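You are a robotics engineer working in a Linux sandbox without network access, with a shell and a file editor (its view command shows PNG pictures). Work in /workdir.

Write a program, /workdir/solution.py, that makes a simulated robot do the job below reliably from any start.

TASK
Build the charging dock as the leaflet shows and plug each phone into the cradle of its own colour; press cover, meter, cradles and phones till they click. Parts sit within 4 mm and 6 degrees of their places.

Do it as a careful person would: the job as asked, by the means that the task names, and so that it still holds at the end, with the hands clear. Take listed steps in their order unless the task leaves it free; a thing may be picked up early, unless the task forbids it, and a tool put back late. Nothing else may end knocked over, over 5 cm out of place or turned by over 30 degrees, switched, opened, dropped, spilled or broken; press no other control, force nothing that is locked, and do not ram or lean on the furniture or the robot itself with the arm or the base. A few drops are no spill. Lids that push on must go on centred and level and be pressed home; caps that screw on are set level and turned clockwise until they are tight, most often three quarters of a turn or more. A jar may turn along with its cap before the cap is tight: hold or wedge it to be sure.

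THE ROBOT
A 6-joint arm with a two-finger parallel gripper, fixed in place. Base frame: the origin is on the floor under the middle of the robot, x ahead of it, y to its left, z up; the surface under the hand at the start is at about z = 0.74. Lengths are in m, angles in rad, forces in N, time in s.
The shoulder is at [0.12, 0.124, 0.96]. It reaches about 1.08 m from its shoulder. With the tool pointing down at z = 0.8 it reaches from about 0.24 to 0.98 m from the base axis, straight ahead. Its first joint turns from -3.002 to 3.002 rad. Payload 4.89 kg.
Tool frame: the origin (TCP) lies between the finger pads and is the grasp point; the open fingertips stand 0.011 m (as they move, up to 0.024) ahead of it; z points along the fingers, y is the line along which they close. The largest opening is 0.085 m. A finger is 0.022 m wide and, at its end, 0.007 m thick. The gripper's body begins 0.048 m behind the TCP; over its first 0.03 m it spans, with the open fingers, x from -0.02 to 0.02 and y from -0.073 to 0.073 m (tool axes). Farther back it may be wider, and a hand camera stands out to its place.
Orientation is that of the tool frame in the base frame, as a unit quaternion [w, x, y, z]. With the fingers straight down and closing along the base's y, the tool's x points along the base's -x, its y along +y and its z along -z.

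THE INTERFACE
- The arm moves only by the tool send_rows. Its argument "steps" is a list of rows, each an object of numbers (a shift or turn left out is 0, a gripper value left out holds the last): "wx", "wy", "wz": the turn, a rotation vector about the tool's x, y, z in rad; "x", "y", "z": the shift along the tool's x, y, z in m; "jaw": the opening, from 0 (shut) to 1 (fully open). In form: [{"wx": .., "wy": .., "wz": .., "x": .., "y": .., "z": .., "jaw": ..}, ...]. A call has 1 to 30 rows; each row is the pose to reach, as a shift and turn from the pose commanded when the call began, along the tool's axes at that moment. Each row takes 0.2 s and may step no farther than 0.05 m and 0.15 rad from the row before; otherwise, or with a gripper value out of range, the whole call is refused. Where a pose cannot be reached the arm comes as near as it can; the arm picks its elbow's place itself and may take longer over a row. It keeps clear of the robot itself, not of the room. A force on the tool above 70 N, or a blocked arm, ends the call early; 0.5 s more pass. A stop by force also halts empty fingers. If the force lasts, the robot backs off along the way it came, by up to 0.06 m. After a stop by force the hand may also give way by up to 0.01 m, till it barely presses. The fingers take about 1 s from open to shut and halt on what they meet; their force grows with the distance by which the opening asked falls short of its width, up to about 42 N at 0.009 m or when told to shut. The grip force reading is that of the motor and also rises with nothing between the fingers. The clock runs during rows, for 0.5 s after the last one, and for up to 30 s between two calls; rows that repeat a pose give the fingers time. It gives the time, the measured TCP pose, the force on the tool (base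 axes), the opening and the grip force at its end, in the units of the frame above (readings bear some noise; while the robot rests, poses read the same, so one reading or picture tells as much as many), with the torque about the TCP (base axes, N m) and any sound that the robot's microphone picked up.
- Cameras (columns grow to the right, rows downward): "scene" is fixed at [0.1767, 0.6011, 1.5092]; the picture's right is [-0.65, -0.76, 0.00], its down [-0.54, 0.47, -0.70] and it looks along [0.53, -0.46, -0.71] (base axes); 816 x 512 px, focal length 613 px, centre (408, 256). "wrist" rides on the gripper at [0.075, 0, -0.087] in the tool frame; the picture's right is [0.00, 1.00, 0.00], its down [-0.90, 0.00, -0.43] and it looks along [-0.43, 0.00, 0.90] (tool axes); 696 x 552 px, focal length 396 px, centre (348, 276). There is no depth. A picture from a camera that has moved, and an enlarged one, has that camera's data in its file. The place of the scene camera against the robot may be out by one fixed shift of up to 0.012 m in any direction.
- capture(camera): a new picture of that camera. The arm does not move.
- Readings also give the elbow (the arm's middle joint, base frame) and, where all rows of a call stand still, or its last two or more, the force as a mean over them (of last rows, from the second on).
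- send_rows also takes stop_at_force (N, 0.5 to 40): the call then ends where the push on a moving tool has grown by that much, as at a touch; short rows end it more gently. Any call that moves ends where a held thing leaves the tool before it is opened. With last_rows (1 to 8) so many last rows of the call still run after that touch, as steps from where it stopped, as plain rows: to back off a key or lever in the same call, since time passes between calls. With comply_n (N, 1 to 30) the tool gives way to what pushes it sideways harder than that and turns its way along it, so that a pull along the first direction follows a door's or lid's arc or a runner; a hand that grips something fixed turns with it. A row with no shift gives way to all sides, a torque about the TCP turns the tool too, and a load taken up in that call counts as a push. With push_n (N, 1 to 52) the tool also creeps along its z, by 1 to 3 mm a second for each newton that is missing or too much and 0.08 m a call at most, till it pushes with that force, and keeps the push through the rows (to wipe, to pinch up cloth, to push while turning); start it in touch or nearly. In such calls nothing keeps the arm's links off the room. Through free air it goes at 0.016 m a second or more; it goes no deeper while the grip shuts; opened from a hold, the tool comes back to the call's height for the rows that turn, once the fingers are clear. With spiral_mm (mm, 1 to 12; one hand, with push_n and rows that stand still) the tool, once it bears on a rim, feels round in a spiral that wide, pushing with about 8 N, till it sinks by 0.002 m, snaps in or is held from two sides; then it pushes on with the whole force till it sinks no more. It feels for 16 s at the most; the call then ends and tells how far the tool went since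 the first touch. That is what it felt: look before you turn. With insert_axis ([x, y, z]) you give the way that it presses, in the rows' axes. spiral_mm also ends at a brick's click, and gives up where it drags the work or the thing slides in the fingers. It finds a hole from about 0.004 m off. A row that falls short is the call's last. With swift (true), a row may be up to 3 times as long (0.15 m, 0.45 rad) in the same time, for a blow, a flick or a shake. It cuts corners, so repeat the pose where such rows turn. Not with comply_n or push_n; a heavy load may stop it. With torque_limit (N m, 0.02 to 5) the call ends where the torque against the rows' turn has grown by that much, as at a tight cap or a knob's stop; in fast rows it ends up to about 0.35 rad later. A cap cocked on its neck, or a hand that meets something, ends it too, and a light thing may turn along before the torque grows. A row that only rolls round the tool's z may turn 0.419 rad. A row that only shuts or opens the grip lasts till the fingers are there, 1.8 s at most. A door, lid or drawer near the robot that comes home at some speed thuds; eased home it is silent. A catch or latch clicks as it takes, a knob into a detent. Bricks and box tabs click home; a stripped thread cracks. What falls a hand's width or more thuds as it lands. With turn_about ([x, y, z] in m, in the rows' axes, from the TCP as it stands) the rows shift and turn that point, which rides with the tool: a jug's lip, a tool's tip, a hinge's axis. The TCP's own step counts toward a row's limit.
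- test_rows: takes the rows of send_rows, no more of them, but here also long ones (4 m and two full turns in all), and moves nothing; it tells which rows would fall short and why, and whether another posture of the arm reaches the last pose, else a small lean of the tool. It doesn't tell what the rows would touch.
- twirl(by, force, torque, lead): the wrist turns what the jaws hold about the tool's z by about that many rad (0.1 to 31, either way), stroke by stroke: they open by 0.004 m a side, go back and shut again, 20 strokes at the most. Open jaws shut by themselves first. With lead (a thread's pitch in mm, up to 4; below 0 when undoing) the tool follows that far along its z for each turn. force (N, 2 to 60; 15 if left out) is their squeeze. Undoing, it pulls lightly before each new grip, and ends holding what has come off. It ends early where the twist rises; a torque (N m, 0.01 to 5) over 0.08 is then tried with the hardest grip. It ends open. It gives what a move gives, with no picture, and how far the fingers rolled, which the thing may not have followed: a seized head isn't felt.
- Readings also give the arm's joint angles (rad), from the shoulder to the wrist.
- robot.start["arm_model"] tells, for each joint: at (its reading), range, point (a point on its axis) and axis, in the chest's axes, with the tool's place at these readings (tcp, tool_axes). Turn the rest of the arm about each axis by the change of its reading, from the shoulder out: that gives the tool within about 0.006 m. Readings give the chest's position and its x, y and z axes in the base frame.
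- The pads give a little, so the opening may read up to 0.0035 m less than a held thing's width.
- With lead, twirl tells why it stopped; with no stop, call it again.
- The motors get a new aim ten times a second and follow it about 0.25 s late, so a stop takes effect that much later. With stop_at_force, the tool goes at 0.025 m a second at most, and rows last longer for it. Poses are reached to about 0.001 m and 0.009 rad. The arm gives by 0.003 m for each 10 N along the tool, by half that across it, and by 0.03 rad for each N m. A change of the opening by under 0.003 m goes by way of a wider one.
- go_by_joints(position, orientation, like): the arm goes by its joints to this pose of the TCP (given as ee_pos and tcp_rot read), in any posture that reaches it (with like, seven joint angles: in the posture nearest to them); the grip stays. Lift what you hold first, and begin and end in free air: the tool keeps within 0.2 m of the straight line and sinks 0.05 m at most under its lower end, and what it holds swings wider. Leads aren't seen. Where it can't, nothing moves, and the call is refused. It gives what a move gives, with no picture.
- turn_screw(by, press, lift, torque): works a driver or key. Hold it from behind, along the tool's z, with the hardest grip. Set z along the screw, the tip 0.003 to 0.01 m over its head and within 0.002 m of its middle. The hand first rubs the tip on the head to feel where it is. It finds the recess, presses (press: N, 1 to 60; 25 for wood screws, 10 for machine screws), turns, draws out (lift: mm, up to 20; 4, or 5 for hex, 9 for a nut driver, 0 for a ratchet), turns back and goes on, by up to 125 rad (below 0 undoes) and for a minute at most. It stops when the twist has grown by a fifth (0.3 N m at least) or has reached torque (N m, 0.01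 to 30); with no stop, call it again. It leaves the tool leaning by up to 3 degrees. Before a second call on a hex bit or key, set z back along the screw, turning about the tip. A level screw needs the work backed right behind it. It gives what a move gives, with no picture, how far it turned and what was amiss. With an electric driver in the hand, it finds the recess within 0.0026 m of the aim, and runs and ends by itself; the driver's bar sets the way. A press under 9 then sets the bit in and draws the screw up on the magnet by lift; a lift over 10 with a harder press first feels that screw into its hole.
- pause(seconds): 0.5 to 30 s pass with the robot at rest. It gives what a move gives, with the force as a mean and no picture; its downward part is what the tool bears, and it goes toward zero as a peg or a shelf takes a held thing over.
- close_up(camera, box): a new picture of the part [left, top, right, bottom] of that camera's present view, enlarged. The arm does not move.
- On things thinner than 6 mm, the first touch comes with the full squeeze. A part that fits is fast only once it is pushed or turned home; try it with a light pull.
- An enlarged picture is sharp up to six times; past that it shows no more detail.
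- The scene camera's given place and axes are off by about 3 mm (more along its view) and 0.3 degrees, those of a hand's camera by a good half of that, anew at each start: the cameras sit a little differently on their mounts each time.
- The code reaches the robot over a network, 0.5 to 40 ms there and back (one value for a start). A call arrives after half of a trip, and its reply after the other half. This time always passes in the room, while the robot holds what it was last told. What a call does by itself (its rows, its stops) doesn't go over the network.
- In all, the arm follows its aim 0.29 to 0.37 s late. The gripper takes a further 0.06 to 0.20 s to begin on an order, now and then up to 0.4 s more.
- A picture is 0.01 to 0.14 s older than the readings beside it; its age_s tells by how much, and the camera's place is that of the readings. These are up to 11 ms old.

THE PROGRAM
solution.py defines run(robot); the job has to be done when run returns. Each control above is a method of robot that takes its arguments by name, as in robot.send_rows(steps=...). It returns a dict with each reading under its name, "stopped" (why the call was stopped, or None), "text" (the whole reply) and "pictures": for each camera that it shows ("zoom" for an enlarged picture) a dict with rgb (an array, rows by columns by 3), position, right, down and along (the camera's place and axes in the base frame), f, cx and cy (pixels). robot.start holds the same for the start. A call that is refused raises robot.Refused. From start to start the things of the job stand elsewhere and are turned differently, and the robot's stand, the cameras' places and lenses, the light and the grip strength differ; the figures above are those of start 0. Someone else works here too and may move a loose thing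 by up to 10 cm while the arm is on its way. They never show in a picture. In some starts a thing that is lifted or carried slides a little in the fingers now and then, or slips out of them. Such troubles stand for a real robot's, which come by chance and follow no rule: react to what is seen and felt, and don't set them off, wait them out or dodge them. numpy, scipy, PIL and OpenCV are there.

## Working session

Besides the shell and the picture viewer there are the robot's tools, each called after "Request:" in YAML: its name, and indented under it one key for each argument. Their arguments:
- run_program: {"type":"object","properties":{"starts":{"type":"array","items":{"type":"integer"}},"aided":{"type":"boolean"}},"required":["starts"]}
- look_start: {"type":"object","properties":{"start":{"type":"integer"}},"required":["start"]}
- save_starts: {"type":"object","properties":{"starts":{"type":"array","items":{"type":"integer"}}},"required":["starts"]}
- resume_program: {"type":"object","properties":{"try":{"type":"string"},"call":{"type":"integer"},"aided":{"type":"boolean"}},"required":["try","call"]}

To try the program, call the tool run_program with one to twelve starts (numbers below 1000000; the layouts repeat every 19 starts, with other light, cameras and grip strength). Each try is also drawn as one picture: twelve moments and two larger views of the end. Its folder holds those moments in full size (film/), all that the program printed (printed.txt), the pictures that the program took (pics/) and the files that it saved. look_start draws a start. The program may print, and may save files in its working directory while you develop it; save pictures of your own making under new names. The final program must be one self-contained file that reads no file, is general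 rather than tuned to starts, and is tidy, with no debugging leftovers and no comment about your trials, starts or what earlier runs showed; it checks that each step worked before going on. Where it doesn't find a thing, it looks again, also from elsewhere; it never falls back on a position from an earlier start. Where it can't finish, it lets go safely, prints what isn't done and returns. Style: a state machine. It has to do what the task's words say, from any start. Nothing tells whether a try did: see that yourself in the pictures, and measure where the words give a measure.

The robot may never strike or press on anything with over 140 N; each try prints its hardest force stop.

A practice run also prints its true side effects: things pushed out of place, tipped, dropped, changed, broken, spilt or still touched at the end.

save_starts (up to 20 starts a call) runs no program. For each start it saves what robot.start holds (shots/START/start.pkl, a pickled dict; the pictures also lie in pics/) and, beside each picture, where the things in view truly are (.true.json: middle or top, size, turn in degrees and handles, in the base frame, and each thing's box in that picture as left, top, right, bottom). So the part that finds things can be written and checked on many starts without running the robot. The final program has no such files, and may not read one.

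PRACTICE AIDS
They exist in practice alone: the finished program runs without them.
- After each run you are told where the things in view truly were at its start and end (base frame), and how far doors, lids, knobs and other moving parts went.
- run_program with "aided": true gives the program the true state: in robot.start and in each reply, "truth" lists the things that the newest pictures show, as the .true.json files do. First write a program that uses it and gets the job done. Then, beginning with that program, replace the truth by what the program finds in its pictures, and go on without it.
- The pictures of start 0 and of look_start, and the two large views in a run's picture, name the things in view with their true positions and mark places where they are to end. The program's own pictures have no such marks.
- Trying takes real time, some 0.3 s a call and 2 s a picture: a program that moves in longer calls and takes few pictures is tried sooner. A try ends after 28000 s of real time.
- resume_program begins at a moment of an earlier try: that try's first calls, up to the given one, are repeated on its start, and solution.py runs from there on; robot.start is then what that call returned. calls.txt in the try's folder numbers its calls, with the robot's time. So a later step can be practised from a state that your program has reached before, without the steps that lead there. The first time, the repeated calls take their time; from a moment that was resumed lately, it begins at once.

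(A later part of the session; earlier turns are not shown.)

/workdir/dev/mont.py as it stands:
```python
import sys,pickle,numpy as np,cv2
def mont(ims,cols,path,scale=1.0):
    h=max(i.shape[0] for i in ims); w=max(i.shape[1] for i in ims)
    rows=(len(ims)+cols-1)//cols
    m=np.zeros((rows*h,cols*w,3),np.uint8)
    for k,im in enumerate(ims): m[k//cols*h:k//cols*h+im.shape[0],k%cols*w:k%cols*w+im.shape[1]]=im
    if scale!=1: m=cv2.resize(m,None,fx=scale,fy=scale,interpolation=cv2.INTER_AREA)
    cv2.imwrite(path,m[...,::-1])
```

```bash
cd /workdir/dev; cat src/40_arm.py src/50_bench.py
```

```text
# ---------------------------------------------------------------- moving

HAND_DOWN = np.diag([-1.0, 1.0, -1.0, 1.0])
FULL_OPENING = 0.085
SHORTFALL = "out of reach, approached as far as the arm can"


def hand_pose(position, yaw, pitch=0.0):
    """Fingers down; at yaw 0 the camera is on the robot's side.  Pitch turns the camera's gaze downward."""
    return upright(*position, yaw) @ HAND_DOWN @ pose(turn=(0, pitch, 0))


def split_turn(tool):
    """The hand's orientation as a yaw and, in the axes turned by it, a lean about a level axis."""
    x, y, z, w = Rotation.from_matrix((tool @ HAND_DOWN)[:3, :3]).as_quat()
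    yaw = wrap(2 * math.atan2(z, w))
    return yaw, rotvec(pose(turn=(0, 0, -yaw)) @ tool @ HAND_DOWN)


class Kinematics:
    """Closed-form reach of the arm in its elbow-up posture."""
    WRIST_LIMIT = 2.95

    def __init__(self, start):
        model = start["arm_model"]
        points, across = np.array(model["point"]), np.array(model["axis"][1])
        flat = points - np.outer((points - points[0]) @ across, across)
        self.origin = points[0] + start["chest position"]
        self.upper, self.fore = np.linalg.norm(flat[3] - flat[1]), np.linalg.norm(flat[4] - flat[3])
        self.knuckle = np.linalg.norm(np.cross(points[6] - points[5], model["axis"][6]))
        self.sideways = (points[5] - points[0]) @ across
        self.hand = np.linalg.norm(np.cross(np.array(model["tcp"]) - points[5], model["axis"][5]))

    def wrist_joints(self, tool):
        """The first joint's angle and the places of the three wrist joints, from the hand inward."""
        wrist = tool[:3, 3] - self.hand * tool[:3, 2]
        x, y, _ = wrist - self.origin
        first = math.atan2(y, x) - math.asin(min(1, self.sideways / math.hypot(x, y)))
        across = np.array([-math.sin(first), math.cos(first), 0])
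        middle = wrist - self.knuckle * unit(np.cross(tool[:3, 2], across))
        return first, wrist, middle, middle - self.sideways * across

    def solve(self, tool):
        """The first joint, the elbow's bend (zero beyond reach) and the last joint."""
        first, wrist, middle, inner = self.wrist_joints(tool)
        cosine = (math.dist(inner, self.origin) ** 2 - self.upper ** 2 - self.fore ** 2) / (2 * self.upper * self.fore)
        x, y, _ = (wrist - middle) @ tool[:3, :3]
        return first, math.acos(np.clip(cosine, -1, 1)), math.atan2(y, -x)

    def reaches(self, tool, bend=0.2):
        _, elbow, last = self.solve(tool)
        return bend < elbow < 2.8 and abs(last) < self.WRIST_LIMIT

    def links(self, tool):
        """Points along the middle of the wrist and the forearm."""
        _, wrist, middle, inner = self.wrist_joints(tool)
        toward = unit(inner - self.origin)
        span = math.dist(inner, self.origin)
        along = (span ** 2 + self.upper ** 2 - self.fore ** 2) / (2 * span)
        rise = math.sqrt(max(0, self.upper ** 2 - along ** 2))
        elbow = self.origin + along * toward + rise * unit(UP - toward[2] * toward)
        return np.vstack([np.linspace(a, b, 10) for a, b in itertools.pairwise((wrist, middle, inner, elbow))])

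    def line(self, start, goal, stride, turn=0.13):
        """Poses from start to goal; the wrist turns the way that its joint allows."""
        (yaw_a, lean_a), (yaw_b, lean_b) = split_turn(start), split_turn(goal)
        (first_a, _, last_a), (first_b, _, last_b) = self.solve(start), self.solve(goal)
        swing = (first_b - last_b) - (first_a - last_a)
        swing += wrap(yaw_b - yaw_a - swing)
        shift = goal[:3, 3] - start[:3, 3]
        angle = abs(swing) + np.linalg.norm(lean_b - lean_a)
        count = max(1, math.ceil(max(np.linalg.norm(shift) / stride, angle / turn)))
        return [upright(*start[:3, 3] + s * shift, yaw_a + s * swing) @ pose(turn=lean_a + s * (lean_b - lean_a))
                @ HAND_DOWN for s in np.arange(1, count + 1) / count]


class Arm:
    """Sends the hand to poses in the base frame and takes pictures with its camera."""

    def __init__(self, robot):
        self.robot = robot
        self.kinematics = Kinematics(robot.start)
        self.mount = MOUNT
        self.camera_offsets = []
        self.white = None
        self.sounds = Counter()
        self.read(robot.start)
        self.aim = self.tool

    def read(self, reply):
        w, x, y, z = reply["tcp_rot"]
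        self.tool = pose(reply["ee_pos"], Rotation.from_quat([x, y, z, w]).as_rotvec())
        self.opening = reply["grip_width"]
        self.force = np.array(reply.get("mean force", reply["wrist_force"]))
        self.fell_short = SHORTFALL in reply
        self.halted = bool(reply["stopped"]) or self.fell_short
        self.listen(reply)

    def listen(self, reply):
        self.sounds.update({sound: str(reply.get("heard")).count(sound) for sound in ("snap", "pop")})

    def send(self, poses, opening=None, **options):
        """Runs through the poses; True if nothing ended the move early."""
        while poses:
            batch, poses = poses[:30], poses[30:]
            rows = [dict(zip(("x", "y", "z", "wx", "wy", "wz"), map(float, twist(inverse(self.aim) @ T))))
                    for T in batch]
            if opening is not None:
                for row in rows:
                    row["jaw"] = float(np.clip(opening / FULL_OPENING, 0, 1))
            try:
                self.read(self.robot.send_rows(steps=rows, **options))
            except self.robot.Refused:
                return False
            self.aim = self.tool if self.halted else batch[-1]
            if self.halted:
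                return False
        return True

    def move(self, goal, stride=0.04, rest=0, **options):
        """A straight line to the goal; rest adds rows at its end."""
        poses = self.kinematics.line(self.aim, goal, stride)
        return self.send(poses + poses[-1:] * rest, **options)

    def travel(self, corners, opening=None, retreat=True):
        """Straight lines through the corners, halting at each.  Where the arm falls short, it goes back again."""
        corners = [self.aim, *corners]
        legs = [self.kinematics.line(a, b, 0.04) for a, b in itertools.pairwise(corners)]
        if self.send([tool for leg in legs for tool in leg + leg[-1:]][:-1], opening):
            return True
        if self.fell_short and retreat:
            last = np.argmin([min(np.abs(tool - self.tool).max() for tool in leg) for leg in legs])
            self.travel(corners[last::-1], retreat=False)
        return False

    def set_opening(self, opening):
        self.send([self.aim], opening)

    def window(self, points):
        """The part of the wrist camera's view that holds the points."""
        whole = View(self.robot.start["pictures"]["wrist"], self.tool @ self.mount)
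        size = np.array(whole.rgb.shape[1::-1], float)
        pixels = whole.project(points)
        low, high = np.clip(pixels.min(0), 0, size), np.clip(pixels.max(0), 0, size)
        span = size * np.clip(((high - low) / size).max(), 1 / 5, 1)
        corner = np.clip((low + high - span) / 2, 0, size - span)
        return [int(v) for v in (*corner, *(corner + span))]

    def look(self, window=None):
        """A wrist picture, whole or enlarged."""
        reply = self.robot.close_up(camera="wrist", box=window) if window else self.robot.capture(camera="wrist")
        picture = reply["pictures"]["zoom" if window else "wrist"]
        self.listen(reply)
        # The camera's stated axes have more digits than the tool's, but a fixed offset against them.
        stated = stated_camera(picture)
        nominal = self.tool @ MOUNT
        self.camera_offsets.append(np.concatenate([stated[:3, 3] - nominal[:3, 3], rotvec(stated @ inverse(nominal))]))
        offset = np.mean(self.camera_offsets, axis=0)
        camera = pose(turn=-offset[3:]) @ stated
        camera[:3, 3] = (stated[:3, 3] - offset[:3] + nominal[:3, 3]) / 2
        self.tool = camera @ inverse(MOUNT)
        return View(picture, self.tool @ self.mount, hand_boxes(self.tool, self.opening)[:9], self.white)


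def stated_camera(picture):
    axes = np.column_stack([picture["right"], picture["down"], picture["along"]])
    return pose(picture["position"], Rotation.from_matrix(axes).as_rotvec())


# ---------------------------------------------------------------- the bench

HOVER = 52 * MM
SKIM = 6 * MM  # how far below a lying plate the fingers feel for the table
STEEPEST = math.cos(60 * DEG)
TABLE_SLACK = (0.004, 0.004, 0.002, 0.005, 0.005, 0.07)
SLOT_SLACK = (0.003, 0.0015, 0.001, 0.008, 0.03, 0.015)
DOCK_SLACK = (0.0015, 0.0015, 0.0003, 0.002, 0.001, 0.01)


@dataclass(eq=False)
class Thing:
    """A thing on the bench.  Its pose is kept in the frame of what holds it, if anything does."""
    name: str
    kind: Kind
    colour: str = None
    base: "Thing" = None
    seat: np.ndarray = None
    holder: "Thing" = None
    local: np.ndarray = None
    fallen: bool = False

    @property
    def known(self):
        return self.holder.known if self.holder else self.local is not None

    @property
    def frame(self):
        return self.holder.frame @ self.local if self.holder else self.local

    @property
    def upper_face(self):
        return self.kind.upper_face(self.frame)

    def put(self, frame, holder=None):
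        self.holder, self.local = holder, inverse(holder.frame) @ frame if holder else frame


@dataclass
class Grip:
    """A way to hold a part: its pose in the tool's frame, its width between the fingers and how deep they reach.

    A grip that is askew is only good for moving the part aside or turning it over.
    """
    hold: np.ndarray
    width: float
    depth: float
    askew: bool

    @property
    def opening(self):
        return min(FULL_OPENING, self.width + 0.013)

    def tool_for(self, frame):
        return frame @ inverse(self.hold)

    def best_face(self, kind, gap=0.0):
        """The number of the first face that can be up when the part is set down, the hand so far over the table."""
        for number, face in enumerate(kind.faces):
            tool = self.tool_for(face.rest)
            steady = face.size[:2].min() > 0.01 and tool[2, 2] < -STEEPEST
            if steady and apply(tool, hand_points(self.width))[:, 2].min() > (-SKIM - MM if face.flat else gap):
                return number
        return None


def grips(kind, face, depth, rolls):
    """The ways to hold a part by the face that is up, each with its cost."""
    toppled = face is not kind.faces[0]
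    pitches = (-0.65, -0.3, 0, 0.3, 0.92) if toppled else np.arange(-5, 5) * 0.13
    middle = pose((0, 0, -depth / 2))
    for quarter in range(4):
        length, width = face.size[quarter % 2], face.size[1 - quarter % 2]
        if width > FULL_OPENING - 0.004:
            continue
        reach = fingertip(width)
        shifts = np.linspace(-1, 1, 9) * length / 2 if toppled else np.linspace(-1, 1, 5) * max(0, length / 2 - 0.015)
        awkward = 3 if width < 0.01 else 0.2 * (width > length > 0.01) + 0.3 * (kind is PHONE and quarter > 0)
        for pitch, shift in itertools.product(pitches, np.unique(shifts)):
            tool = hand_pose((0, 0, 0), quarter * math.pi / 2, pitch)
            along = np.cross(tool[:3, 1], UP)
            x, y, _ = apply(tool, (0, 0, reach - depth / 2)) + shift * along
            tool[:3, 3] = -x, -y, reach * math.cos(pitch) + 0.011 * abs(math.sin(pitch)) - depth
            for roll in rolls:
                cost = awkward + max(-2 * pitch, 4 * pitch) + 30 * abs(shift) + (roll != 0) + 250 * width * abs(roll)
                rolled = face.frame @ middle @ pose(turn=roll * along) @ inverse(middle) @ tool
                yield cost, Grip(inverse(rolled), width, depth, roll != 0)


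def turning_grips(kind, face):
    """The ways to hold a toppled part.

    A block is set down nearer to upright.  A plate goes straight to its place, or first to where there is room.
    """
    depth = face.size[2] - 0.3 * MM if face.flat else 0.7 * min(face.size[2], kind.height, 26 * MM)
    for cost, grip in grips(kind, face, depth, [0]):
        if kind.size[0] < 0.01 and grip.hold[2, 2] < -STEEPEST:
            yield cost, grip
        if (number := grip.best_face(kind, 2.5 * MM)) is not None:
            yield cost + 10 * ((number + 1) // 2), replace(grip, askew=True)


@lru_cache
def hand_points(opening):
    boxes = hand_boxes(np.eye(4), opening)
    return np.vstack([box.surface(0.004 if k % 4 < 2 and k < 8 else 0.011) for k, box in enumerate(boxes)])


class Bench:
    """What is known of the things on the bench, and the ways around them."""

    def __init__(self, kinematics):
        self.kinematics = kinematics
        self.table = TABLE_Z
        self.sites = {}
        self.board, self.dock = Thing("leaflet", BOARD), Thing("dock", DOCK)
        self.phone_rack, self.divider_rack = Thing("phone rack", PHONE_RACK), Thing("divider rack", DIVIDER_RACK)
        module = Thing("power module", MODULE, None, self.dock, mm(MODULE_X, 0, 18))
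        cover = Thing("cover", COVER, None, module, mm(MODULE_X, 0, 28))
        meter = Thing("meter", METER, None, cover, mm(MODULE_X, 0, 36.5))
        cradles = [Thing(f"{colour} cradle", CRADLE, colour, self.dock, mm(x, 0, 22))
                   for colour, x in zip(COLOURS, BAY_X)]
        dividers = [Thing(f"divider {k + 1}", DIVIDER, None, self.dock, mm(x, 0, 66), self.divider_rack,
                          pose(mm(rack_x, 0, 63))) for k, (x, rack_x) in enumerate(zip(SLOT_X, DIVIDER_RACK_X))]
        self.phones = [Thing(f"{cradle.colour} phone", PHONE, cradle.colour, cradle, cradle.seat + mm(0, 0, 128),
                             self.phone_rack, pose(mm(x, 0, 119))) for cradle, x in zip(cradles, PHONE_RACK_X)]
        self.parts = [module, cover, meter, *cradles, *dividers, *self.phones]
        self.things = [self.board, self.phone_rack, self.divider_rack, self.dock, *self.parts]

    def contents(self, holder):
        return [part for part in self.parts if part.holder is holder]

    def twins(self, part):
        return [other for other in self.parts if other.kind is part.kind and other is not part and other.known]

    def boxes(self, *without):
        return [thing.kind.box(thing.frame) for thing in self.things if thing.known and thing not in without]

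    def place_of(self, part):
        """Where a part belongs, in line with what it goes onto."""
        place = pose(part.seat)
        if part.base.holder is self.dock:
            place = upright(*part.base.local[:2, 3], part.seat[2], math.atan(math.tan(yaw_of(part.base.local))))
        return self.dock.frame @ place

    def stances(self, part):
        """The poses that a part may have in its place: till it has clicked, a phone tips against a wall of its slot."""
        pivot = pose((0, 0, part.kind.sink / 2 - part.kind.height))
        leans = (0, 0.07, -0.07) if part.kind is PHONE else (0,)
        return [self.place_of(part) @ pivot @ pose(turn=(0, lean, 0)) @ inverse(pivot) for lean in leans]
< truncated lines 322-349 >
...)) @ inverse(tips) @ grip.hold
                     for tilt in np.arange(-4, 5) * 0.2 for slide in np.array([0, 0.4, 0.8]) * grip.depth]
            fits.append(self.measure(part, [view], slips, slack * 2))
        return max(fits, key=lambda fit: fit.merit)

    def fit_mount(self, views):
        """Fits the dock and the camera's seat on the hand, starting from the shift that best reconciles the views."""
        singles = {view: self.measure(self.dock, [view], [self.dock.frame], TABLE_SLACK) for view in views}
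        views = [view for view in views if singles[view].convincing]
        if len(views) < 3:
            return Fit(self.dock.frame)
        rows = [np.hstack([np.eye(3), -view.camera[:3, :3]]) for view in views] + [0.15 * np.eye(6)[3:]]
        places = [singles[view].frame[:3, 3] for view in views] + [np.zeros(3)]
        place, shift = np.linalg.lstsq(np.vstack(rows), np.concatenate(places), rcond=None)[0].reshape(2, 3)
        for view in views:
            view.camera = view.camera @ pose(shift)
        guess = pose(place, rotvec(singles[views[0]].frame))
        fit = fit_edges(views, DOCK.edges, guess, (0.001,) * 3 + (0.005,) * 3, self.boxes(self.dock), mount_slack=0.003)
        return replace(fit, mount=pose(shift) @ fit.mount)

    def settled(self, kind, frame):
        """The pose laid squarely on the table, if it nearly lies so."""
        face = kind.upper_face(frame)
        top = frame @ face.frame
        if top[2, 2] > 0.98 and abs(top[2, 3] - face.size[2] - self.table) < 5 * MM:
            return upright(*top[:2, 3], self.table, yaw_of(top)) @ face.rest
        return frame

    def measure_at_rest(self, thing, views, guesses, holder):
        """Fits a thing that stands in a holder or on the table, or that has fallen and may lie any way round."""
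        if holder or not thing.fallen:
            return self.measure(thing, views, guesses, SLOT_SLACK if holder else TABLE_SLACK)
        kind = thing.kind.all_round
        guesses = [self.settled(kind, guess) for guess in guesses]
        turns = [kind.turned(turn) for turn in (np.zeros(3), *math.pi * np.eye(3))][:2 if kind.symmetric else 4]
        guesses = [guess @ turn for guess in guesses for turn in turns]
        if not kind.symmetric:
            standing = self.measure(thing, views, [guess for guess in guesses if guess[2, 2] > 0.98], TABLE_SLACK)
            if standing.convincing:
                return standing
        fits = []
        for guess in guesses:
            up = abs(guess[2, :3])
            tilt = 0.015 if up.max() > 0.99999 else 0.05
            fit = self.measure(thing, views, [guess], (*0.005 - 0.003 * up, *tilt + (0.05 - tilt) * up), kind)
            if all(math.dist(kind.middle(fit.frame), kind.middle(twin.frame)) > 0.01 for twin in self.twins(thing)):
                fits.append(fit)
        # Only the features of its top tell which way round it lies; where they don't show, the first guess stands.
        return max(fits, default=Fit(np.eye(4)),
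                   key=lambda fit: fit.seen * (fit.support - 0.35) + fit.merit / 8 + 0.02 * (fit is fits[0]))

    def find(self, thing, views, guesses, holder=None):
        """Takes the best of the guesses for a thing's pose; True if the pictures bear it out."""
        fit = self.measure_at_rest(thing, views, guesses, holder)
        if fit.convincing:
            flipped = thing.kind.symmetric and thing.known and fit.frame[:3, 0] @ thing.frame[:3, 0] < 0
            thing.put(fit.frame @ HALF_TURN if flipped else fit.frame, holder)
        return fit.convincing

    def search(self, thing, views):
        """Looks all over the pictures for a thing that stands on the table; True if they show it."""
        kind, others = thing.kind, self.boxes(thing, *self.contents(thing))
        rest = pose((0, 0, self.table + kind.height))
        guesses = [guess for view in views for guess in sightings(view, kind, thing.colour, rest, others)
                   if all(box.distance(kind.middle(guess)) > 0 for box in others)]
        guesses = np.reshape(guesses, (-1, 4, 4))
        order = np.argsort(-likeness(views, kind, thing.colour, guesses, others)) if len(guesses) else []
        return self.find(thing, views, guesses[order[:6]])

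    def sort_phones(self, views):
        """Tells by the colours which phone stands in which slot of the rack, and which way round."""
        phones = self.contents(self.phone_rack)
        slots = np.array([phone.frame @ flip for phone in phones for flip in (np.eye(4), HALF_TURN)])
        blinds = [PHONE.box(phone.frame, -MM) for phone in phones]
        merits = np.array([likeness(views, PHONE, phone.colour, slots, blinds).reshape(-1, 2) for phone in phones])
        for k, slot in zip(*linear_sum_assignment(merits.max(2), maximize=True)):
            phones[k].put(slots[2 * slot + merits[k, slot].argmax()], self.phone_rack)

    def update(self, thing, views):
        """Finds a thing where it was, or else on the table; True if the pictures show it."""
        if thing.holder is self.phone_rack:
            self.sort_phones(views)
        found = (thing.known and self.find(thing, views, [thing.frame], thing.holder)
                 or not thing.holder and self.search(thing, views))
        if found and thing in (self.phone_rack, self.divider_rack):
            # A row of slots also matches when it is slid along itself.
            self.find(thing, views, [thing.frame @ pose(mm(slide, 0, 0)) for slide in (0, 18, -18, 36, -36)])
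        if found and thing is self.phone_rack and self.contents(thing):
            self.sort_phones(views)
        return found

    def recover(self, part, views, spot):
        """Finds a part that was last seen at a spot and stands upright: in its seat, in its rack or on the table."""
        seated = math.dist(spot[:2], self.place_of(part)[:2, 3]) < 0.06 and (part.kind.clicks or not part.fallen)
        if seated and self.find(part, views, self.stances(part), self.dock):
            return True
        if part.holder:
            self.update(part.holder, views)
        return (part.holder or not part.fallen) and self.update(part, views)

    def rummage(self, part, views, spot):
        """Finds a part that fell near a spot, however it lies."""
        levels = self.table, self.dock.frame[2, 3]
        taken = self.boxes(part) + [twin.kind.box(twin.frame, 4 * MM) for twin in self.twins(part)]
        return self.find(part, views, tumbles(views, part.kind, part.colour, spot, levels, taken))

    def take_stock(self, views):
        for thing in self.things:
            if not thing.holder and self.update(thing, views) and thing is not self.board:
                self.sites.setdefault(thing, thing.frame[:2, 3])

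    # keeping clear

    def clearance(self, tools, points, boxes, enough):
        """The least gap between the boxes or the table and the arm, whose hand and load are given as points."""
        least = enough
        for tool in tools:
            hand, links = apply(tool, points), self.kinematics.links(tool)
            least = min(least, hand[:, 2].min() - self.table, links[:, 2].min() - 0.06 - self.table)
            for box in boxes:
                least = min(least, box.distance(links).min() - 0.052)
                if box.distance(tool[:3, 3]) < 0.22 + least:
                    least = min(least, box.distance(hand).min())
            if least < 0:
                break
        return least

    def drawn_in(self, tool, height):
        """The pose raised to a height, and brought as much nearer as the arm needs there."""
        tool = shifted(tool, UP * (height - tool[2, 3]))
        inward = unit((self.kinematics.origin - tool[:3, 3]) * (1, 1, 0))
        for _ in range(25):
            if self.kinematics.solve(tool)[1] > 0.25:
                break
            tool = shifted(tool, 0.01 * inward)
        return tool

    def route(self, start, goal, points, boxes):
        """The corners of the lowest way up, across and down that keeps clear of the boxes, or None."""
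        ends = self.clearance([start, goal], points, boxes, 0.012)
        for margin in (0.012, 0.004):
            for height in max(start[2, 3], goal[2, 3]) + np.arange(0, 0.4, 0.02):
                corners = [start, self.drawn_in(start, height), self.drawn_in(goal, height), goal]
                up, across, down = (self.kinematics.line(a, b, 0.012, 0.08) for a, b in itertools.pairwise(corners))
                steep = min(ends, margin) - 0.002
                if (all(self.kinematics.reaches(tool, 0.1) for tool in up + across + down)
                        and self.clearance(across, points, boxes, margin) >= margin
                        and self.clearance(up + down, points, boxes, steep) >= steep):
                    return [b for a, b in itertools.pairwise(corners) if not np.allclose(a, b, atol=1e-4)] or [goal]
        return None

    def with_load(self, part, grip):
        """The points of the hand with a part in it."""
        return np.vstack([hand_points(grip.width), part.kind.box(grip.hold).surface(0.008)])

    def choose_grip(self, part):
        """The handiest grip to pick the part up, carry it and set it in, and its turn in its place; or None."""
        boxes, place = self.boxes(part), self.place_of(part)
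        flips = [np.eye(4), HALF_TURN] if part.kind.symmetric else [np.eye(4)]
        kind, face = part.kind, part.upper_face
        depth = min(kind.grip_depth, kind.proud - 2 * MM) if part.holder else kind.grip_depth
        rolls = [0] if part.holder else np.arange(-3, 4) * 0.13
        ways = grips(kind, face, depth, rolls) if face is kind.faces[0] else turning_grips(kind, face)
        options = []
        for (cost, grip), flip in itertools.product(ways, flips):
            pick = shifted(grip.tool_for(part.frame), UP * 2 * MM * face.flat)
            put = pick if grip.askew else grip.tool_for(place @ flip)
            tools = pick, shifted(pick, UP * HOVER), put, shifted(put, UP * (kind.sink + kind.hover))
            if all(map(self.kinematics.reaches, tools)):
                turns = sum(self.kinematics.solve(tool)[2] ** 2 for tool in (pick, put))
                options.append((cost + 0.05 * turns, grip, flip, tools))
        best, least = None, math.inf
        for cost, grip, flip, (pick, lifted, put, hover) in sorted(options, key=lambda option: option[0]):
            if cost >= least:
                break
            gap = self.clearance([pick, shifted(pick, UP * HOVER / 2), lifted], hand_points(grip.opening), boxes, 0.007)
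            cost += 250 * (0.007 - gap)
            if face.flat and not grip.askew:
                cost += 500 * (0.007 - self.clearance([put], hand_points(grip.width), boxes, 0.007))
            if (gap > 0.001 and cost < least
                    and self.clearance([shifted(put, UP * 0.003)], hand_points(grip.width + 0.006), boxes, 0.001) > 0
                    and self.route(lifted, hover, self.with_load(part, grip), boxes)):
                best, least = (grip, flip), cost
        return best

    def free_spots(self, part, grip):
        """Poses in which a held part can be set down, best first: its slot in the rack, or room between the things."""
        if part.holder not in (None, self.dock):
            yield from (part.frame @ pose((shift * MM, 0, 0)) for shift in (0, 1.5, -1.5, 3, -3))
            return
        number = grip.best_face(part.kind) or 0
        frames = list(self.room_for(part, grip, part.kind.faces[number]))
        yield from (frame for frame in frames[:40] if self.leads_on(part, frame, number))
        yield from frames
        yield part.frame

    def room_for(self, part, grip, face):
        """Poses with that face up that the hand can reach, on the clear table between the places where things stood."""
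        boxes, hand = self.boxes(part), hand_points(grip.opening)
        spots = np.vstack([np.linspace(a, b, 6)[1:-1] for a, b in itertools.combinations(self.sites.values(), 2)])
        spots = np.column_stack([spots, np.full(len(spots), self.table)])
        room = np.min([box.distance(spots) for box in boxes], axis=0) - math.hypot(*face.size[:2]) / 2
        way = np.linalg.norm(spots[:, :2] - part.frame[:2, 3], axis=1)
        order = np.argsort(0.05 * way + 0.2 * abs(np.hypot(*spots.T[:2]) - 0.6) - np.minimum(room, 0.1))
        order = order[(room[order] > 0.01) & (way[order] > 0.04)][:20]
        yaw = split_turn(grip.tool_for(part.frame))[0] - split_turn(grip.tool_for(face.rest))[0]
        for k, eighths in itertools.product(order, (1, -1, 0, 2, -2, 3, -3, 4)):
            frame = upright(*spots[k], yaw + eighths * math.pi / 4) @ face.rest
            tool = shifted(grip.tool_for(frame), UP * SKIM * face.flat)
            if self.kinematics.reaches(tool) and self.clearance([tool], hand, boxes, MM) > 0:
                yield frame

    def leads_on(self, part, frame, number):
        """Whether a part that is set down so can next go to its place, or be turned to a better face."""
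        before = part.holder, part.local
        part.put(frame)
        choice = self.choose_grip(part)
        part.holder, part.local = before
        return choice is not None and (not choice[0].askew or choice[0].best_face(part.kind, 2.5 * MM) < number)

    def pokes(self, part):
        """Poses, best first, in which the shut fingertips rest on a part that sits in the dock.

        The cover is pressed at one end; a cradle with a phone in it too, with the hand leaning outward.
        A loose phone is pressed with the fingers' inner edge, so that it is free of them when its latch rights it.
        """
        crowded = any(other.base is part and other.holder is self.dock for other in self.phones)
        ends = (1, -1) if crowded or part.kind is COVER else (0,)
        side = np.sign(apply(inverse(self.place_of(part)), part.frame[:3, 3])[0]) * (part.kind is PHONE)
        slants = [(0.45, 0), (0.55, 0), (0.7, 0)] if crowded else [(0, 0), (0, 0.25), (0, -0.25)]
        options = []
        for end, quarter, (lean, pitch) in itertools.product(ends, range(4), slants):
            half_x, half_y = mm(7, 11) if quarter % 2 else mm(11, 7)
            edge = part.frame @ pose((0, end * part.kind.size[1] / 2, 0), (-end * lean, 0, 0))
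            spot = side * (half_x - 4.5 * MM), end * (half_y - (4 if crowded else 7) * MM), 0.011 * abs(pitch)
            tool = edge @ hand_pose(spot, quarter * math.pi / 2, pitch) @ pose((0, 0, -fingertip(0)))
            poses = [tool @ pose((0, 0, -back)) for back in (0.002, 0.03, 0.06)]
            if all(map(self.kinematics.reaches, poses)):
                gap = self.clearance(poses, hand_points(0), self.boxes(part), 0.002)
                cost = abs(self.kinematics.solve(tool)[2]) + 10 * lean + 40 * abs(pitch) - 3000 * gap
                options.append((cost, tool, gap))
        return [tool for _, tool, gap in sorted(options, key=lambda option: option[0]) if gap > 0]
```

```bash
cd /workdir/dev; cat src/10_geometry.py src/20_shapes.py
```

```text
"""Builds the charging dock and plugs in the phones.

Every part is found with the wrist camera, gripped, measured again in the hand,
lined up over its seat, felt in and pressed home.  Lengths are in metres.
"""
import itertools
import math
from collections import Counter
from dataclasses import dataclass, field, replace
from enum import Enum, auto
from functools import cached_property, lru_cache, partial

import cv2
import numpy as np
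from scipy.ndimage import gaussian_filter1d, uniform_filter1d
from scipy.optimize import linear_sum_assignment
from scipy.spatial.transform import Rotation

MM = 1e-3
DEG = math.pi / 180
UP = np.array([0.0, 0.0, 1.0])
HALF_TURN = np.diag([-1.0, -1.0, 1.0, 1.0])


# ---------------------------------------------------------------- geometry

def pose(shift=(0, 0, 0), turn=(0, 0, 0)):
    """A 4x4 pose from a shift and a rotation vector."""
    T = np.eye(4)
    T[:3, :3] = cv2.Rodrigues(np.array(turn, float))[0]
    T[:3, 3] = shift
    return T


def upright(x, y, z, yaw):
    return pose((x, y, z), (0, 0, yaw))


def inverse(T):
    out = np.eye(4)
    out[:3, :3] = T[:3, :3].T
    out[:3, 3] = -T[:3, :3].T @ T[:3, 3]
    return out


def apply(T, points):
    return np.asarray(points, float) @ T[:3, :3].T + T[:3, 3]


def shifted(T, shift):
    """The pose moved along the base axes."""
    out = T.copy()
    out[:3, 3] += shift
    return out


def jostled(frames, spread, rng):
    """The poses, each moved at random: spread gives three shifts and three turns in its own axes."""
    draws = rng.normal(size=(len(frames), 6)) * spread
    moves = np.tile(np.eye(4), (len(frames), 1, 1))
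    moves[:, :3, 3], moves[:, :3, :3] = draws[:, :3], Rotation.from_rotvec(draws[:, 3:]).as_matrix()
    return frames @ moves


def rotvec(T):
    return Rotation.from_matrix(T[:3, :3]).as_rotvec()


def twist(T):
    return np.concatenate([T[:3, 3], rotvec(T)])


def yaw_of(T):
    return math.atan2(T[1, 0], T[0, 0])


def wrap(angle):
    return (angle + math.pi) % (2 * math.pi) - math.pi


def unit(v):
    return v / np.linalg.norm(v, axis=-1, keepdims=True)


class Box:
    """An oriented box, given by a frame and two opposite corners in it."""

    def __init__(self, frame, low, high):
        low, high = np.array(low, float), np.array(high, float)
        self.frame = frame @ pose((low + high) / 2)
        self.back = inverse(self.frame)
        self.half = np.abs(high - low) / 2

    def local(self, points):
        """The points in the box's axes, one row for each axis."""
        return self.back[:3, :3] @ np.reshape(points, (-1, 3)).T + self.back[:3, 3:]

    def distance(self, points):
        beyond = np.abs(self.local(points)) - self.half[:, None]
        return np.linalg.norm(np.maximum(beyond, 0), axis=0) + np.minimum(beyond.max(0), 0)

    def hides(self, eye, points):
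        """Which of the points lie behind the box as seen from the eye."""
        start = self.local(eye)
        ray = self.local(points) - start + 1e-12
        a, b = (-self.half[:, None] - start) / ray, (self.half[:, None] - start) / ray
        enter, leave = np.minimum(a, b).max(0), np.maximum(a, b).min(0)
        return ((enter < leave) & (enter < 0.995) & (leave > 0)).reshape(points.shape[:-1])

    def surface(self, spacing):
        axes = [np.linspace(-h, h, max(2, math.ceil(2 * h / spacing) + 1)) for h in self.half]
        grid = np.stack(np.meshgrid(*axes), -1).reshape(-1, 3)
        return apply(self.frame, grid[(np.abs(grid) > self.half - 1e-9).any(1)])


# ---------------------------------------------------------------- the parts

@dataclass
class Edges:
    """Points on the straight edges of a thing, with the two faces that meet at each and the number of its line."""
    points: np.ndarray
    tangents: np.ndarray
    faces: np.ndarray
    line: np.ndarray

    @classmethod
    def of(cls, *groups):
        """From groups of lines, each given as its two ends (mm) and the normals of its faces."""
        rows = []
        for k, (a, b, faces) in enumerate(itertools.chain(*groups)):
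            span = np.subtract(b, a)
            count = int(np.clip(np.linalg.norm(span) / 3, 3, 20))
            rows += [(point * MM, unit(span), faces, k) for point in np.linspace(a, b, count)]
        return cls(*map(np.array, zip(*rows)))

    def joined(self, other, frame):
        """These edges together with those of a thing that stands at frame."""
        turn = frame[:3, :3].T
        moved = (apply(frame, other.points), other.tangents @ turn, other.faces @ turn, other.line + self.line[-1] + 1)
        return Edges(*map(np.concatenate, zip((self.points, self.tangents, self.faces, self.line), moved)))


def rectangle(x, y, width, length, z=0.0, trim=1.0, on_sides=False):
    """The four sides of a level rectangle (mm), on a top face or at the foot of the walls."""
    lines = []
    for sign in (1, -1):
        u, v = width / 2, length / 2
        for a, b, wall in (((x - u + trim, y + sign * v, z), (x + u - trim, y + sign * v, z), (0, sign, 0)),
                           ((x + sign * u, y - v + trim, z), (x + sign * u, y + v - trim, z), (sign, 0, 0))):
            lines.append((a, b, (wall, wall) if on_sides else (UP, UP)))
    return lines


def block(width, length, height, trim):
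    return rectangle(0, 0, width, length, 0, trim) + rectangle(0, 0, width, length, -height, trim, True)


def plate(thickness, width, height, trim, inset):
    """The edges of an upright plate (mm); its rounded rim shows them a little inside its size."""
    lines = []
    for side in (1, -1):
        x, v, face = side * thickness / 2, width / 2 - inset, (side, 0, 0)
        lines.append(((x, trim - v, -inset), (x, v - trim, -inset), (face, UP)))
        lines.append(((x, trim - v, inset - height), (x, v - trim, inset - height), (face, face)))
        for end in (1, -1):
            lines.append(((x, end * v, -trim), (x, end * v, trim - height), (face, (0, end, 0))))
    return lines


def wireframe(size, inset):
    """All twelve edges of a block (mm), without its corners; being rounded, they show a little inside its size."""
    half, axes, lines = np.array(size) / 2, np.eye(3), []
    for k, a, b in itertools.product(range(3), (1, -1), (1, -1)):
        faces = a * axes[k - 1], b * axes[k - 2]
        lines.append((*((sum(faces) + end * axes[k]) * (half - inset) - UP * half for end in (-0.75, 0.75)), faces))
    return lines


def shoulders(thickness, width, height, radius):
    """The corners of an upright plate (mm) that is round at its top and square at its foot."""
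    lines = []
    for side, end in itertools.product((1, -1), repeat=2):
        face, outward = np.array([side, 0, 0]), np.array([0, end, 0])
        corner = (thickness * face + width * outward) / 2
        normals = [math.cos(angle) * outward + math.sin(angle) * UP for angle in np.array([22, 45, 68]) * DEG]
        arc = [corner + radius * (normal - outward - UP) for normal in normals]
        lines += [(a, b, (face, normals[1])) for a, b in itertools.pairwise(arc)]
        lines += [(corner - height * UP + way, corner - height * UP + 3 * way, (face, rim))
                  for way, rim in ((UP, outward), (-outward, -UP))]
    return lines


class Marks:
    """Points (mm) of a thing that show a tone, or must not, while one face looks at the camera and another doesn't."""

    def __init__(self, tone, points, face=UP, averted=(0, 0, 0), wanted=True):
        self.tone, self.wanted = tone, wanted
        self.points = np.array(points, float) * MM
        self.face, self.averted = (np.broadcast_to(np.array(n, float), self.points.shape) for n in (face, averted))


def dots(xs, ys, zs=(0,)):
    return list(itertools.product(xs, ys, zs))


def walls(tone, size):
    """Marks halfway up the four walls of a block."""
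    half, normals = np.array(size) / 2, np.array([(1, 0, 0), (-1, 0, 0), (0, 1, 0), (0, -1, 0)])
    rows = [((n + share * np.cross(n, UP) - UP) * half, n) for n in normals for share in (-0.4, 0.4)]
    return Marks(tone, *zip(*rows))


def halo(tone, size, gap):
    """Marks just outside a block's silhouette, where its tone must have ended; with a gap below 0, just inside."""
    half, axes, rows = np.array(size) / 2, np.eye(3), []
    for i, j, k in itertools.permutations(range(3)):
        for a, b in itertools.product((1, -1), repeat=2):
            for share in np.linspace(-0.6, 0.6, 1 + math.ceil(size[k] / 50)):
                edge = (a * axes[i] + b * axes[j] + share * axes[k] - UP) * half
                rows.append((edge + gap * (0.5 * a * axes[i] + b * axes[j]), a * axes[i], b * axes[j]))
    return Marks(tone, *zip(*rows), wanted=gap < 0)


@dataclass
class Face:
    """A face of a thing: its frame within the thing's, and the thing's size along that frame's axes."""
    frame: np.ndarray
    size: np.ndarray

    @property
    def flat(self):
        """Whether the thing is a mere plate on the table while this face is up."""
        return self.size[2] < 0.01

    @property
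    def rest(self):
        """The thing's pose when it lies at the origin with this face up."""
        return pose(UP * self.size[2]) @ inverse(self.frame)


@dataclass(eq=False)
class Kind:
    """A kind of thing.  Its frame lies in the middle of its top face; its front is at -y.

    A part goes down by sink from its first touch to its seat, and then stands out by proud, if that limits the grip.
    """
    size: np.ndarray
    edges: Edges
    marks: list
    tone: str = None
    symmetric: bool = False
    grip_depth: float = 0.0
    sink: float = 0.0
    proud: float = math.inf
    hover: float = 52 * MM
    play: float = 1.2 * MM
    clicks: bool = False
    least_merit: float = 0.6
    rim: list = None

    @property
    def height(self):
        return self.size[2]

    def box(self, frame, margin=0.0):
        u, v = self.size[:2] / 2 + margin
        return Box(frame, (-u, -v, -self.height), (u, v, margin))

    def middle(self, frames):
        return frames[..., :3, 3] - frames[..., :3, 2] * self.height / 2

    def turned(self, turn):
        """The pose of the thing turned about its middle."""
        return pose(-UP * self.height / 2, turn) @ pose(UP * self.height / 2)

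    @cached_property
    def faces(self):
        """The top, the two ends, the two sides and the bottom."""
        faces = []
        for quarters in ((0, 0, 0), (1, 0, 0), (-1, 0, 0), (0, 1, 0), (0, -1, 0), (2, 0, 0)):
            turned = self.turned(np.multiply(quarters, math.pi / 2))
            size = np.abs(self.size @ turned[:3, :3])
            faces.append(Face(turned @ pose(UP * (size[2] - self.height) / 2), size))
        return faces

    def upper_face(self, frame):
        return max(self.faces, key=lambda face: (frame @ face.frame)[2, 2])

    @cached_property
    def all_round(self):
        """The same kind, described so that it can be told from any side."""
        on_top = (np.abs(self.edges.points[:, :2]) < self.size[:2] / 2 - 2 * MM).all(1)
        features = Edges(*(values[on_top] for values in vars(self.edges).values()))
        return replace(self, edges=Edges.of(self.rim or wireframe(self.size / MM, 0.5)).joined(features, np.eye(4)),
                       marks=[halo(self.tone, self.size / MM, -2)], least_merit=0.42)


def mm(*lengths):
    return np.array(lengths) * MM


OWN = None
COLOURS = ("purple", "blue", "green", "yellow", "red")
BAY_X = [49 - 42 * i for i in range(5)]
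SLOT_X = [70 - 42 * i for i in range(6)]
MODULE_X = 118
TAB_Y = -50.5

DOCK = Kind(
    mm(305, 116, 22),
    Edges.of(rectangle(0, 0, 305, 116, trim=9), rectangle(MODULE_X, 0, 41, 57),
             *[rectangle(x, 0, 22.8, 84.8) for x in BAY_X],
             *[rectangle(x, TAB_Y, 22, 9, 0.45) for x in BAY_X],
             *[rectangle(x, 0, 4.9, 70.9) for x in SLOT_X]),
    [Marks(colour, dots((x, x - 6, x + 6), [TAB_Y])) for colour, x in zip(COLOURS, BAY_X)])
MODULE = Kind(
    mm(40, 56, 28),
    Edges.of(rectangle(0, 0, 40, 56, -0.7, 4), rectangle(0, 0, 40, 56, -27.3, 4, True),
             rectangle(0, -16.1, 28.9, 9.4, 0.1)),
    [Marks("yellow", dots((0, -6, 6, -11, 11), (-16, -14, -18))),
     Marks("pale", dots((-16, -8, 0, 8, 16), (-7, 24)) + dots((-17, 17), (3, 13))),
     Marks("yellow", dots((-18, 18), [-16]) + dots((-10, 0, 10), (-25, -8)), wanted=False)],
    tone="pale", grip_depth=16 * MM, sink=10 * MM)
COVER = Kind(
    mm(48, 64, 28),
    Edges.of(block(48, 64, 28, 6), rectangle(0, 0, 31, 45), rectangle(0, -27.2, 30, 5, 0.6)),
    [Marks("orange", dots((0, -6, 6, -12, 12), [-27.2])),
     Marks("pale", dots((-20, 20), (-18, -6, 6, 18)) + dots((-12, 0, 12), [27])),
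     Marks("orange", dots((-20, 20), [-25]) + dots((-10, 0, 10), (-36, -18)), wanted=False)],
    tone="pale", grip_depth=21 * MM, sink=18 * MM, clicks=True)
METER = Kind(
    mm(30, 44, 16),
    Edges.of(rectangle(0, 0, 29.8, 43.4, -0.7, 4), rectangle(0, 0, 29.8, 43.4, -15.3, 4, True),
             rectangle(0, 6.15, 23.7, 22, 0.3)),
    [Marks("red", dots((0, -1.5, 1.5), [-12.7]) + dots([0], (-11.2, -14.2))),
     Marks("red", dots((-8, 8), (-17, -9)) + dots([0], (-21, -5)), wanted=False),
     Marks("pale", dots((-8, 0, 8), (-2, 6.3, 14.5))), walls("dark", (30, 44, 16))],
    tone="dark", grip_depth=10 * MM, sink=7.5 * MM, proud=8.5 * MM, clicks=True)
CRADLE = Kind(
    mm(22, 84, 28),
    Edges.of(block(22, 84, 28, 3), rectangle(0, 0, 10, 73.6)),
    [Marks(OWN, dots((8, -8), (0, -19, 19, -38, 38))), halo(OWN, (22, 84, 28), 5)],
    tone=OWN, symmetric=True, grip_depth=19.5 * MM, sink=6 * MM, clicks=True)
DIVIDER = Kind(
    mm(4, 70, 80),
    Edges.of(plate(4, 70, 80, 9, 0.3)),
    [Marks("pale", dots([0], (0, -12, 12, -24, 24), [-1]))],
    tone="pale", symmetric=True, grip_depth=26 * MM, sink=14 * MM,
    rim=wireframe((4, 70, 80), 0) + shoulders(4, 70, 80, 8.5))
PHONE = Kind(
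    mm(8.4, 72, 148),
    Edges.of(plate(7.8, 72, 148, 11, 1.2)),
    [Marks(OWN, dots([0], (0, -12, 12, -24, 24), [-1])),
     Marks(OWN, dots([4], (10, 18, 26), (-12, -20, -28)), face=(1, 0, 0)),
     Marks(OWN, dots([-4], (-10, -18, -26), (-12, -20, -28)), face=(-1, 0, 0), wanted=False)],
    tone=OWN, grip_depth=30 * MM, sink=20 * MM, hover=100 * MM, play=2.5 * MM, clicks=True, least_merit=0.5)


def rack(length, width, height, slot_xs, slot_size):
    edges = Edges.of(block(length, width, height, 10), *[rectangle(x, 0, *slot_size) for x in slot_xs])
    rim = dots(np.linspace(-0.46, 0.46, 9) * length, (4 - width / 2, width / 2 - 4))
    ends = dots((5 - length / 2, length / 2 - 5), np.linspace(-0.3, 0.3, 4) * width)
    marks = [Marks("olive", rim + ends), halo("olive", (length, width, height), 5)]
    return Kind(mm(length, width, height), edges, marks, symmetric=True, least_merit=0.45)


DIVIDER_RACK_X = [32 * (i - 2.5) for i in range(6)]
PHONE_RACK_X = [40 * (i - 2) for i in range(5)]
DIVIDER_RACK = rack(188.5, 88.4, 22, DIVIDER_RACK_X, (4.9, 70.9))
PHONE_RACK = rack(210, 94, 35, PHONE_RACK_X, (10, 73.6))


class LeaningBoard(Kind):
    """The leaflet's board.  Its frame lies over its foot, as high as its top; it leans toward +x."""
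    LEAN = 30 * DEG

    @classmethod
    def spot(cls, right, up):
        """A point of the sheet (mm), counted from the middle of its lower edge."""
        return up * math.sin(cls.LEAN), -right, (up - 333) * math.cos(cls.LEAN)

    def box(self, frame, margin=0.0):
        sheet = frame @ pose((0, 0, -self.height), (0, self.LEAN, 0))
        return Box(sheet, (-margin, -0.212 - margin, 0), (0.015, 0.212 + margin, 0.335))


def leaflet():
    spot, faces = LeaningBoard.spot, (UP, UP)
    rows = [(-201, 201, 7), (-201, 201, 95), (-201, 201, 183), (79, 190, 25), (79, 190, 71)]
    columns = [(-201.5, 8, 182), (-67.2, 8, 182), (67.2, 8, 182), (201.5, 8, 182), (74, 30, 66), (195, 30, 66)]
    edges = Edges.of([(spot(a, up), spot(b, up), faces) for a, b, up in rows],
                     [(spot(right, a), spot(right, b), faces) for right, a, b in columns])
    bars = [Marks(colour, [spot(88 + 17.5 * i, up) for up in (48, 39, 57)]) for i, colour in enumerate(COLOURS[:0:-1])]
    paper = Marks("pale", [spot(right, up) for right in (-190, -75, -60, 60, 190) for up in (16, 81)])
    return LeaningBoard(mm(167, 420, 288), edges, [*bars, paper], least_merit=0.4)


BOARD = leaflet()
```

```bash
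cd /workdir/dev; sed -n '505,548p' ../runs/038_start19/calls.txt | cut -c1-330; cat sheet.py; cat dbg.py | head -150
```

```text
505 900.1 s send_rows
506 900.1 s capture
507 918.3 s send_rows
508 918.3 s capture
509 919.6 s send_rows
510 921.0 s send_rows
511 922.9 s send_rows
512 924.4 s send_rows
513 927.8 s send_rows
514 930.7 s send_rows
515 931.7 s send_rows
516 933.0 s send_rows
517 940.5 s send_rows
518 941.6 s send_rows
519 941.6 s capture
520 942.9 s send_rows
521 944.1 s send_rows
522 947.0 s send_rows
523 949.9 s send_rows
524 951.0 s send_rows
525 957.1 s send_rows
526 957.1 s capture
527 959.2 s send_rows
528 959.2 s capture
529 961.1 s send_rows
530 961.1 s capture
531 963.0 s send_rows
532 963.0 s capture
533 964.9 s send_rows
534 964.9 s capture
535 978.2 s send_rows
536 978.2 s capture
537 979.5 s send_rows
538 980.8 s send_rows
539 983.9 s send_rows
540 986.0 s send_rows
541 987.0 s send_rows
542 988.7 s send_rows
543 988.8 s capture
544 990.0 s send_rows
545 991.3 s send_rows
546 995.2 s send_rows
547 997.1 s send_rows
548 998.1 s send_rows
import sys,glob,cv2,numpy as np
from mont import mont
run=sys.argv[1]; ims=[]
for n in sys.argv[2:]:
    if n.isdigit(): f=sorted(glob.glob(f'../runs/{run}/m{int(n):03d}_*'))[0]
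    elif '/' in n and ':' in n: r,k=n.split('/:'); f=sorted(glob.glob(f'../runs/{r}/m{int(k):03d}_*'))[0]
    else: f=sorted(glob.glob(f'../runs/{run}/{n}'))[0]
    im=cv2.imread(f)[...,::-1].copy()
    if im.shape[1]>900: im=cv2.resize(im,None,fx=816/im.shape[1],fy=816/im.shape[1],interpolation=cv2.INTER_AREA)
    cv2.putText(im,f.split('/')[-1][:34],(5,20),0,0.6,(255,255,0),2); ims.append(im)
mont(ims,2 if len(ims)<=4 else 3,'/tmp/s.png',1.0 if len(ims)<=4 else 0.8)

import pickle,time as _time,os,builtins,copy
def dprint(*a):
    with open('log.txt','a') as f: builtins.print(*[' '.join(str(x).split()) if not isinstance(x,str) else x for x in a],file=f)
np.set_printoptions(suppress=True,linewidth=170,precision=1)
STD={'stopped','time','ee_pos','tcp_rot','wrist_force','torque','grip_width','gripper_force','joint angles','elbow',"joints allow a turn about the tool's z of",'chest position','chest axes','text','pictures','truth','mean force'}
_read=Arm.read
G={'t':0,'n':0,'pic':0,'job':None,'state':'','nums':{}}
def _rd(s,o):
    _read(s,o); s.reply=o; G['t']=o['time']; G['n']+=1
    ex=[l[:150] for l in o['text'].split('\n') if l.split(':')[0] not in STD]
    if o['stopped']: ex.append('STOPPED '+str(o['stopped'])[:150])
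    if ex: dprint('  >>',G['n']-1,ex)
Arm.read=_rd
def tw(T): return twist(T)*1000
def draw(view,edges,frame,bl,name):
    im=np.clip(view.rgb,0,255).astype(np.uint8).copy()
    for u in view.outline(edges,frame,bl)[1]: cv2.circle(im,(int(u[0]*16),int(u[1]*16)),14,(255,0,255),-1,cv2.LINE_AA,4)
    cv2.imwrite(name,im[...,::-1],[cv2.IMWRITE_JPEG_QUALITY,85])
_look=Arm.look
def _lk(s,window=None):
    G['n']+=1; v=_look(s,window); G['nums'][id(v.rgb)]=G['n']-1; return v
Arm.look=_lk
_fit=fit_edges
def fit_edges(views,edges,guess,slack,blinds,*a,mount_slack=0.0):
    f=_fit(views,edges,guess,slack,blinds,*a,mount_slack=mount_slack); G['last']=(edges,blinds)
    if mount_slack: dprint('  calib',len(views),tw(f.mount),'%.2f'%f.support,tw(f.frame))
    return f
def plain(b): return {t.name:(t.holder.name if t.holder else None,t.local) for t in b.things}
def boxp(b): return (b.frame,b.half)
def viewp(v): return dict(nums=[G['nums'].get(id(l)) for l in v.layers],focal=v.focal,centre=v.centre,camera=v.camera,white=v.white,blinds=[boxp(b) for b in v.blinds])
_measure=Bench.measure
def _ms(s,thing,views,guesses,slack,kind=None):
    f=_measure(s,thing,views,guesses,slack,kind)
    if G['state'] not in('SURVEY','CALIBRATE','SEARCH') and len(guesses):
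        guess=guesses[0]
        G['pic']+=1; name='m%03d_%s_%s'%(G['pic'],G['state'],thing.name.replace(' ',''))
        dprint('  fit %s d='%name[:4],thing.name,tw(inverse(guess)@f.frame),'merit %.2f sup %.2f seen %.2f'%(f.merit,f.support,f.seen))
        draw(views[0],G['last'][0],f.frame,G['last'][1],name+'.jpg')
        with open('measures.pkl','ab') as o: pickle.dump(dict(name=name,thing=thing.name,things=plain(s),table=s.table,views=[viewp(v) for v in views],guess=guess,guesses=guesses,slack=np.array(slack),fit=f.frame,tool=G['job'].arm.tool,allround=bool(kind)),o)
    return f
Bench.measure=_ms
_rummage=Bench.rummage
def _ru(s,part,views,spot):
    with open('rummage.pkl','ab') as o: pickle.dump(dict(n=G['n'],thing=part.name,things=plain(s),table=s.table,views=[viewp(v) for v in views],spot=spot),o)
    r=_rummage(s,part,views,spot); dprint('  rummage',part.name,len(views),r,*((apply(part.frame,(0,0,-part.kind.height/2))*1000,part.frame[2,:3]*100) if r else ())); return r
Bench.rummage=_ru
_search=Bench.search
def _se(s,thing,views):
    r=_search(s,thing,views)
    if not r or G['state']=='SEARCH':
        dprint('  search',thing.name,r,thing.frame[:3,3]*1000 if r else '')
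        with open('searches.pkl','ab') as o: pickle.dump(dict(n=G['n'],thing=thing.name,things=plain(s),table=s.table,views=[viewp(v) for v in views]),o)
    return r
Bench.search=_se
_send=Arm.send
def _sd(s,poses,opening=None,**k):
    r=_send(s,poses,opening,**k); j=G['job']
    if G['state'] in('AIM','INSERT','PRESS') and j.holding and opening is None:
        foot=pose((0,0,-j.part.kind.height)); P=j.bench.place_of(j.part)
        e=tw(inverse(P@foot)@s.tool@j.grip.hold@foot@inverse(j.flip)); c=tw(inverse(P@foot)@s.aim@j.grip.hold@foot)
        dprint('  cmd',c[:3],'is',e[:3],e[3:].round().astype(int),'F',s.force@P[:3,:3])
    if G['state'] in('PUSH','PARK'): dprint('  at',s.tool[:3,3]*1000,s.force)
    if G['state'] in('GRASP','PRESS') and opening is not None: dprint('  asked %.1f'%(opening*1000)) if opening else 0
    if G['state'] in('GRASP','PRESS') and opening is not None: dprint('  grip %.1f F %.1f'%(s.opening*1000,s.reply['gripper_force']),s.force)
    return r
Arm.send=_sd
def _wrap(st):
    name=st.name.lower(); f=getattr(Job,name)
    def g(s):
        G['state']=st.name; G['job']=s
        if st.name not in('CHOOSE','RELEASE'): dprint('[%d t=%.0f] %s %s'%(G['n']-1,G['t'],st.name,s.part.name if s.part and st.name=='LOCATE' else ''))
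        if st.name in('LOCATE','SEARCH','CARRY'):
            g_=s.grip
            pickle.dump(dict(state=st.name,sites={t.name:v for t,v in s.bench.sites.items()},things=plain(s.bench),table=s.bench.table,mount=s.arm.mount,white=s.arm.white,off=s.arm.camera_offsets,sounds=dict(s.arm.sounds),aim=s.arm.aim,done=[p.name for p in s.done],part=s.part.name,sought=s.sought and s.sought.name,holding=s.holding,flip=s.flip,grip=g_ and dict(vars(g_)),start={k:s.arm.robot.start[k] for k in('arm_model','chest position')}),open('state%d.pkl'%(G['n']-1),'wb'))
        t0=_time.process_time(); r=f(s); t0=_time.process_time()-t0
        if t0>8: dprint('  cpu %.0f'%t0)
        if st.name=='LOCATE' and s.grip and s.part.known: y,l=split_turn(s.grip.tool_for(s.part.frame)); dprint('  grip w %.0f yaw %.0f roll %.2f pitch %.2f at'%(s.grip.width*1000,y/DEG,l[0],l[1]),s.part.frame[:3,3]*1000,'up',s.part.frame[2,:3]*100,'askew'*bool(s.grip.askew))
        return r
    setattr(Job,name,g)
for _s in State:
    if _s.name!='DONE': _wrap(_s)
class _Spy:
    def __init__(s,r): s._r=r; s.start=r.start; s.Refused=r.Refused; s.seen={}
    def __getattr__(s,k):
        f=getattr(s._r,k)
        def g(**a):
            try: o=f(**a)
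            except s.Refused as e: dprint('  REFUSED',str(e)[:200]); raise
            if o.get('truth'):
                with open('truth.pkl','ab') as h: pickle.dump((G['n']-(k!='send_rows'),o['truth']),h)
            return o
        return g
_recover=Bench.recover
def _rc(s,part,views,spot):
    with open('recover.pkl','ab') as o: pickle.dump(dict(n=G['n'],thing=part.name,things=plain(s),table=s.table,views=[viewp(v) for v in views]),o)
    r=_recover(s,part,views,spot); dprint('  recover',part.name,r,part.holder and part.holder.name,part.frame[:3,3]*1000 if r else ''); return r
Bench.recover=_rc
_listen=Arm.listen
def _li(s,o):
    _listen(s,o)
    if 'pictures' in o and o.get('heard') and ('zoom' in o['pictures'] or 'ee_pos' not in o): dprint('  HEARD in picture',o['heard'])
    if G['state']=='CHECK' and not G.get('keys') and o.get('pictures'): G['keys']=1; dprint('  keys',list(o))
Arm.listen=_li
def run(robot): Job(_Spy(robot)).run()
```

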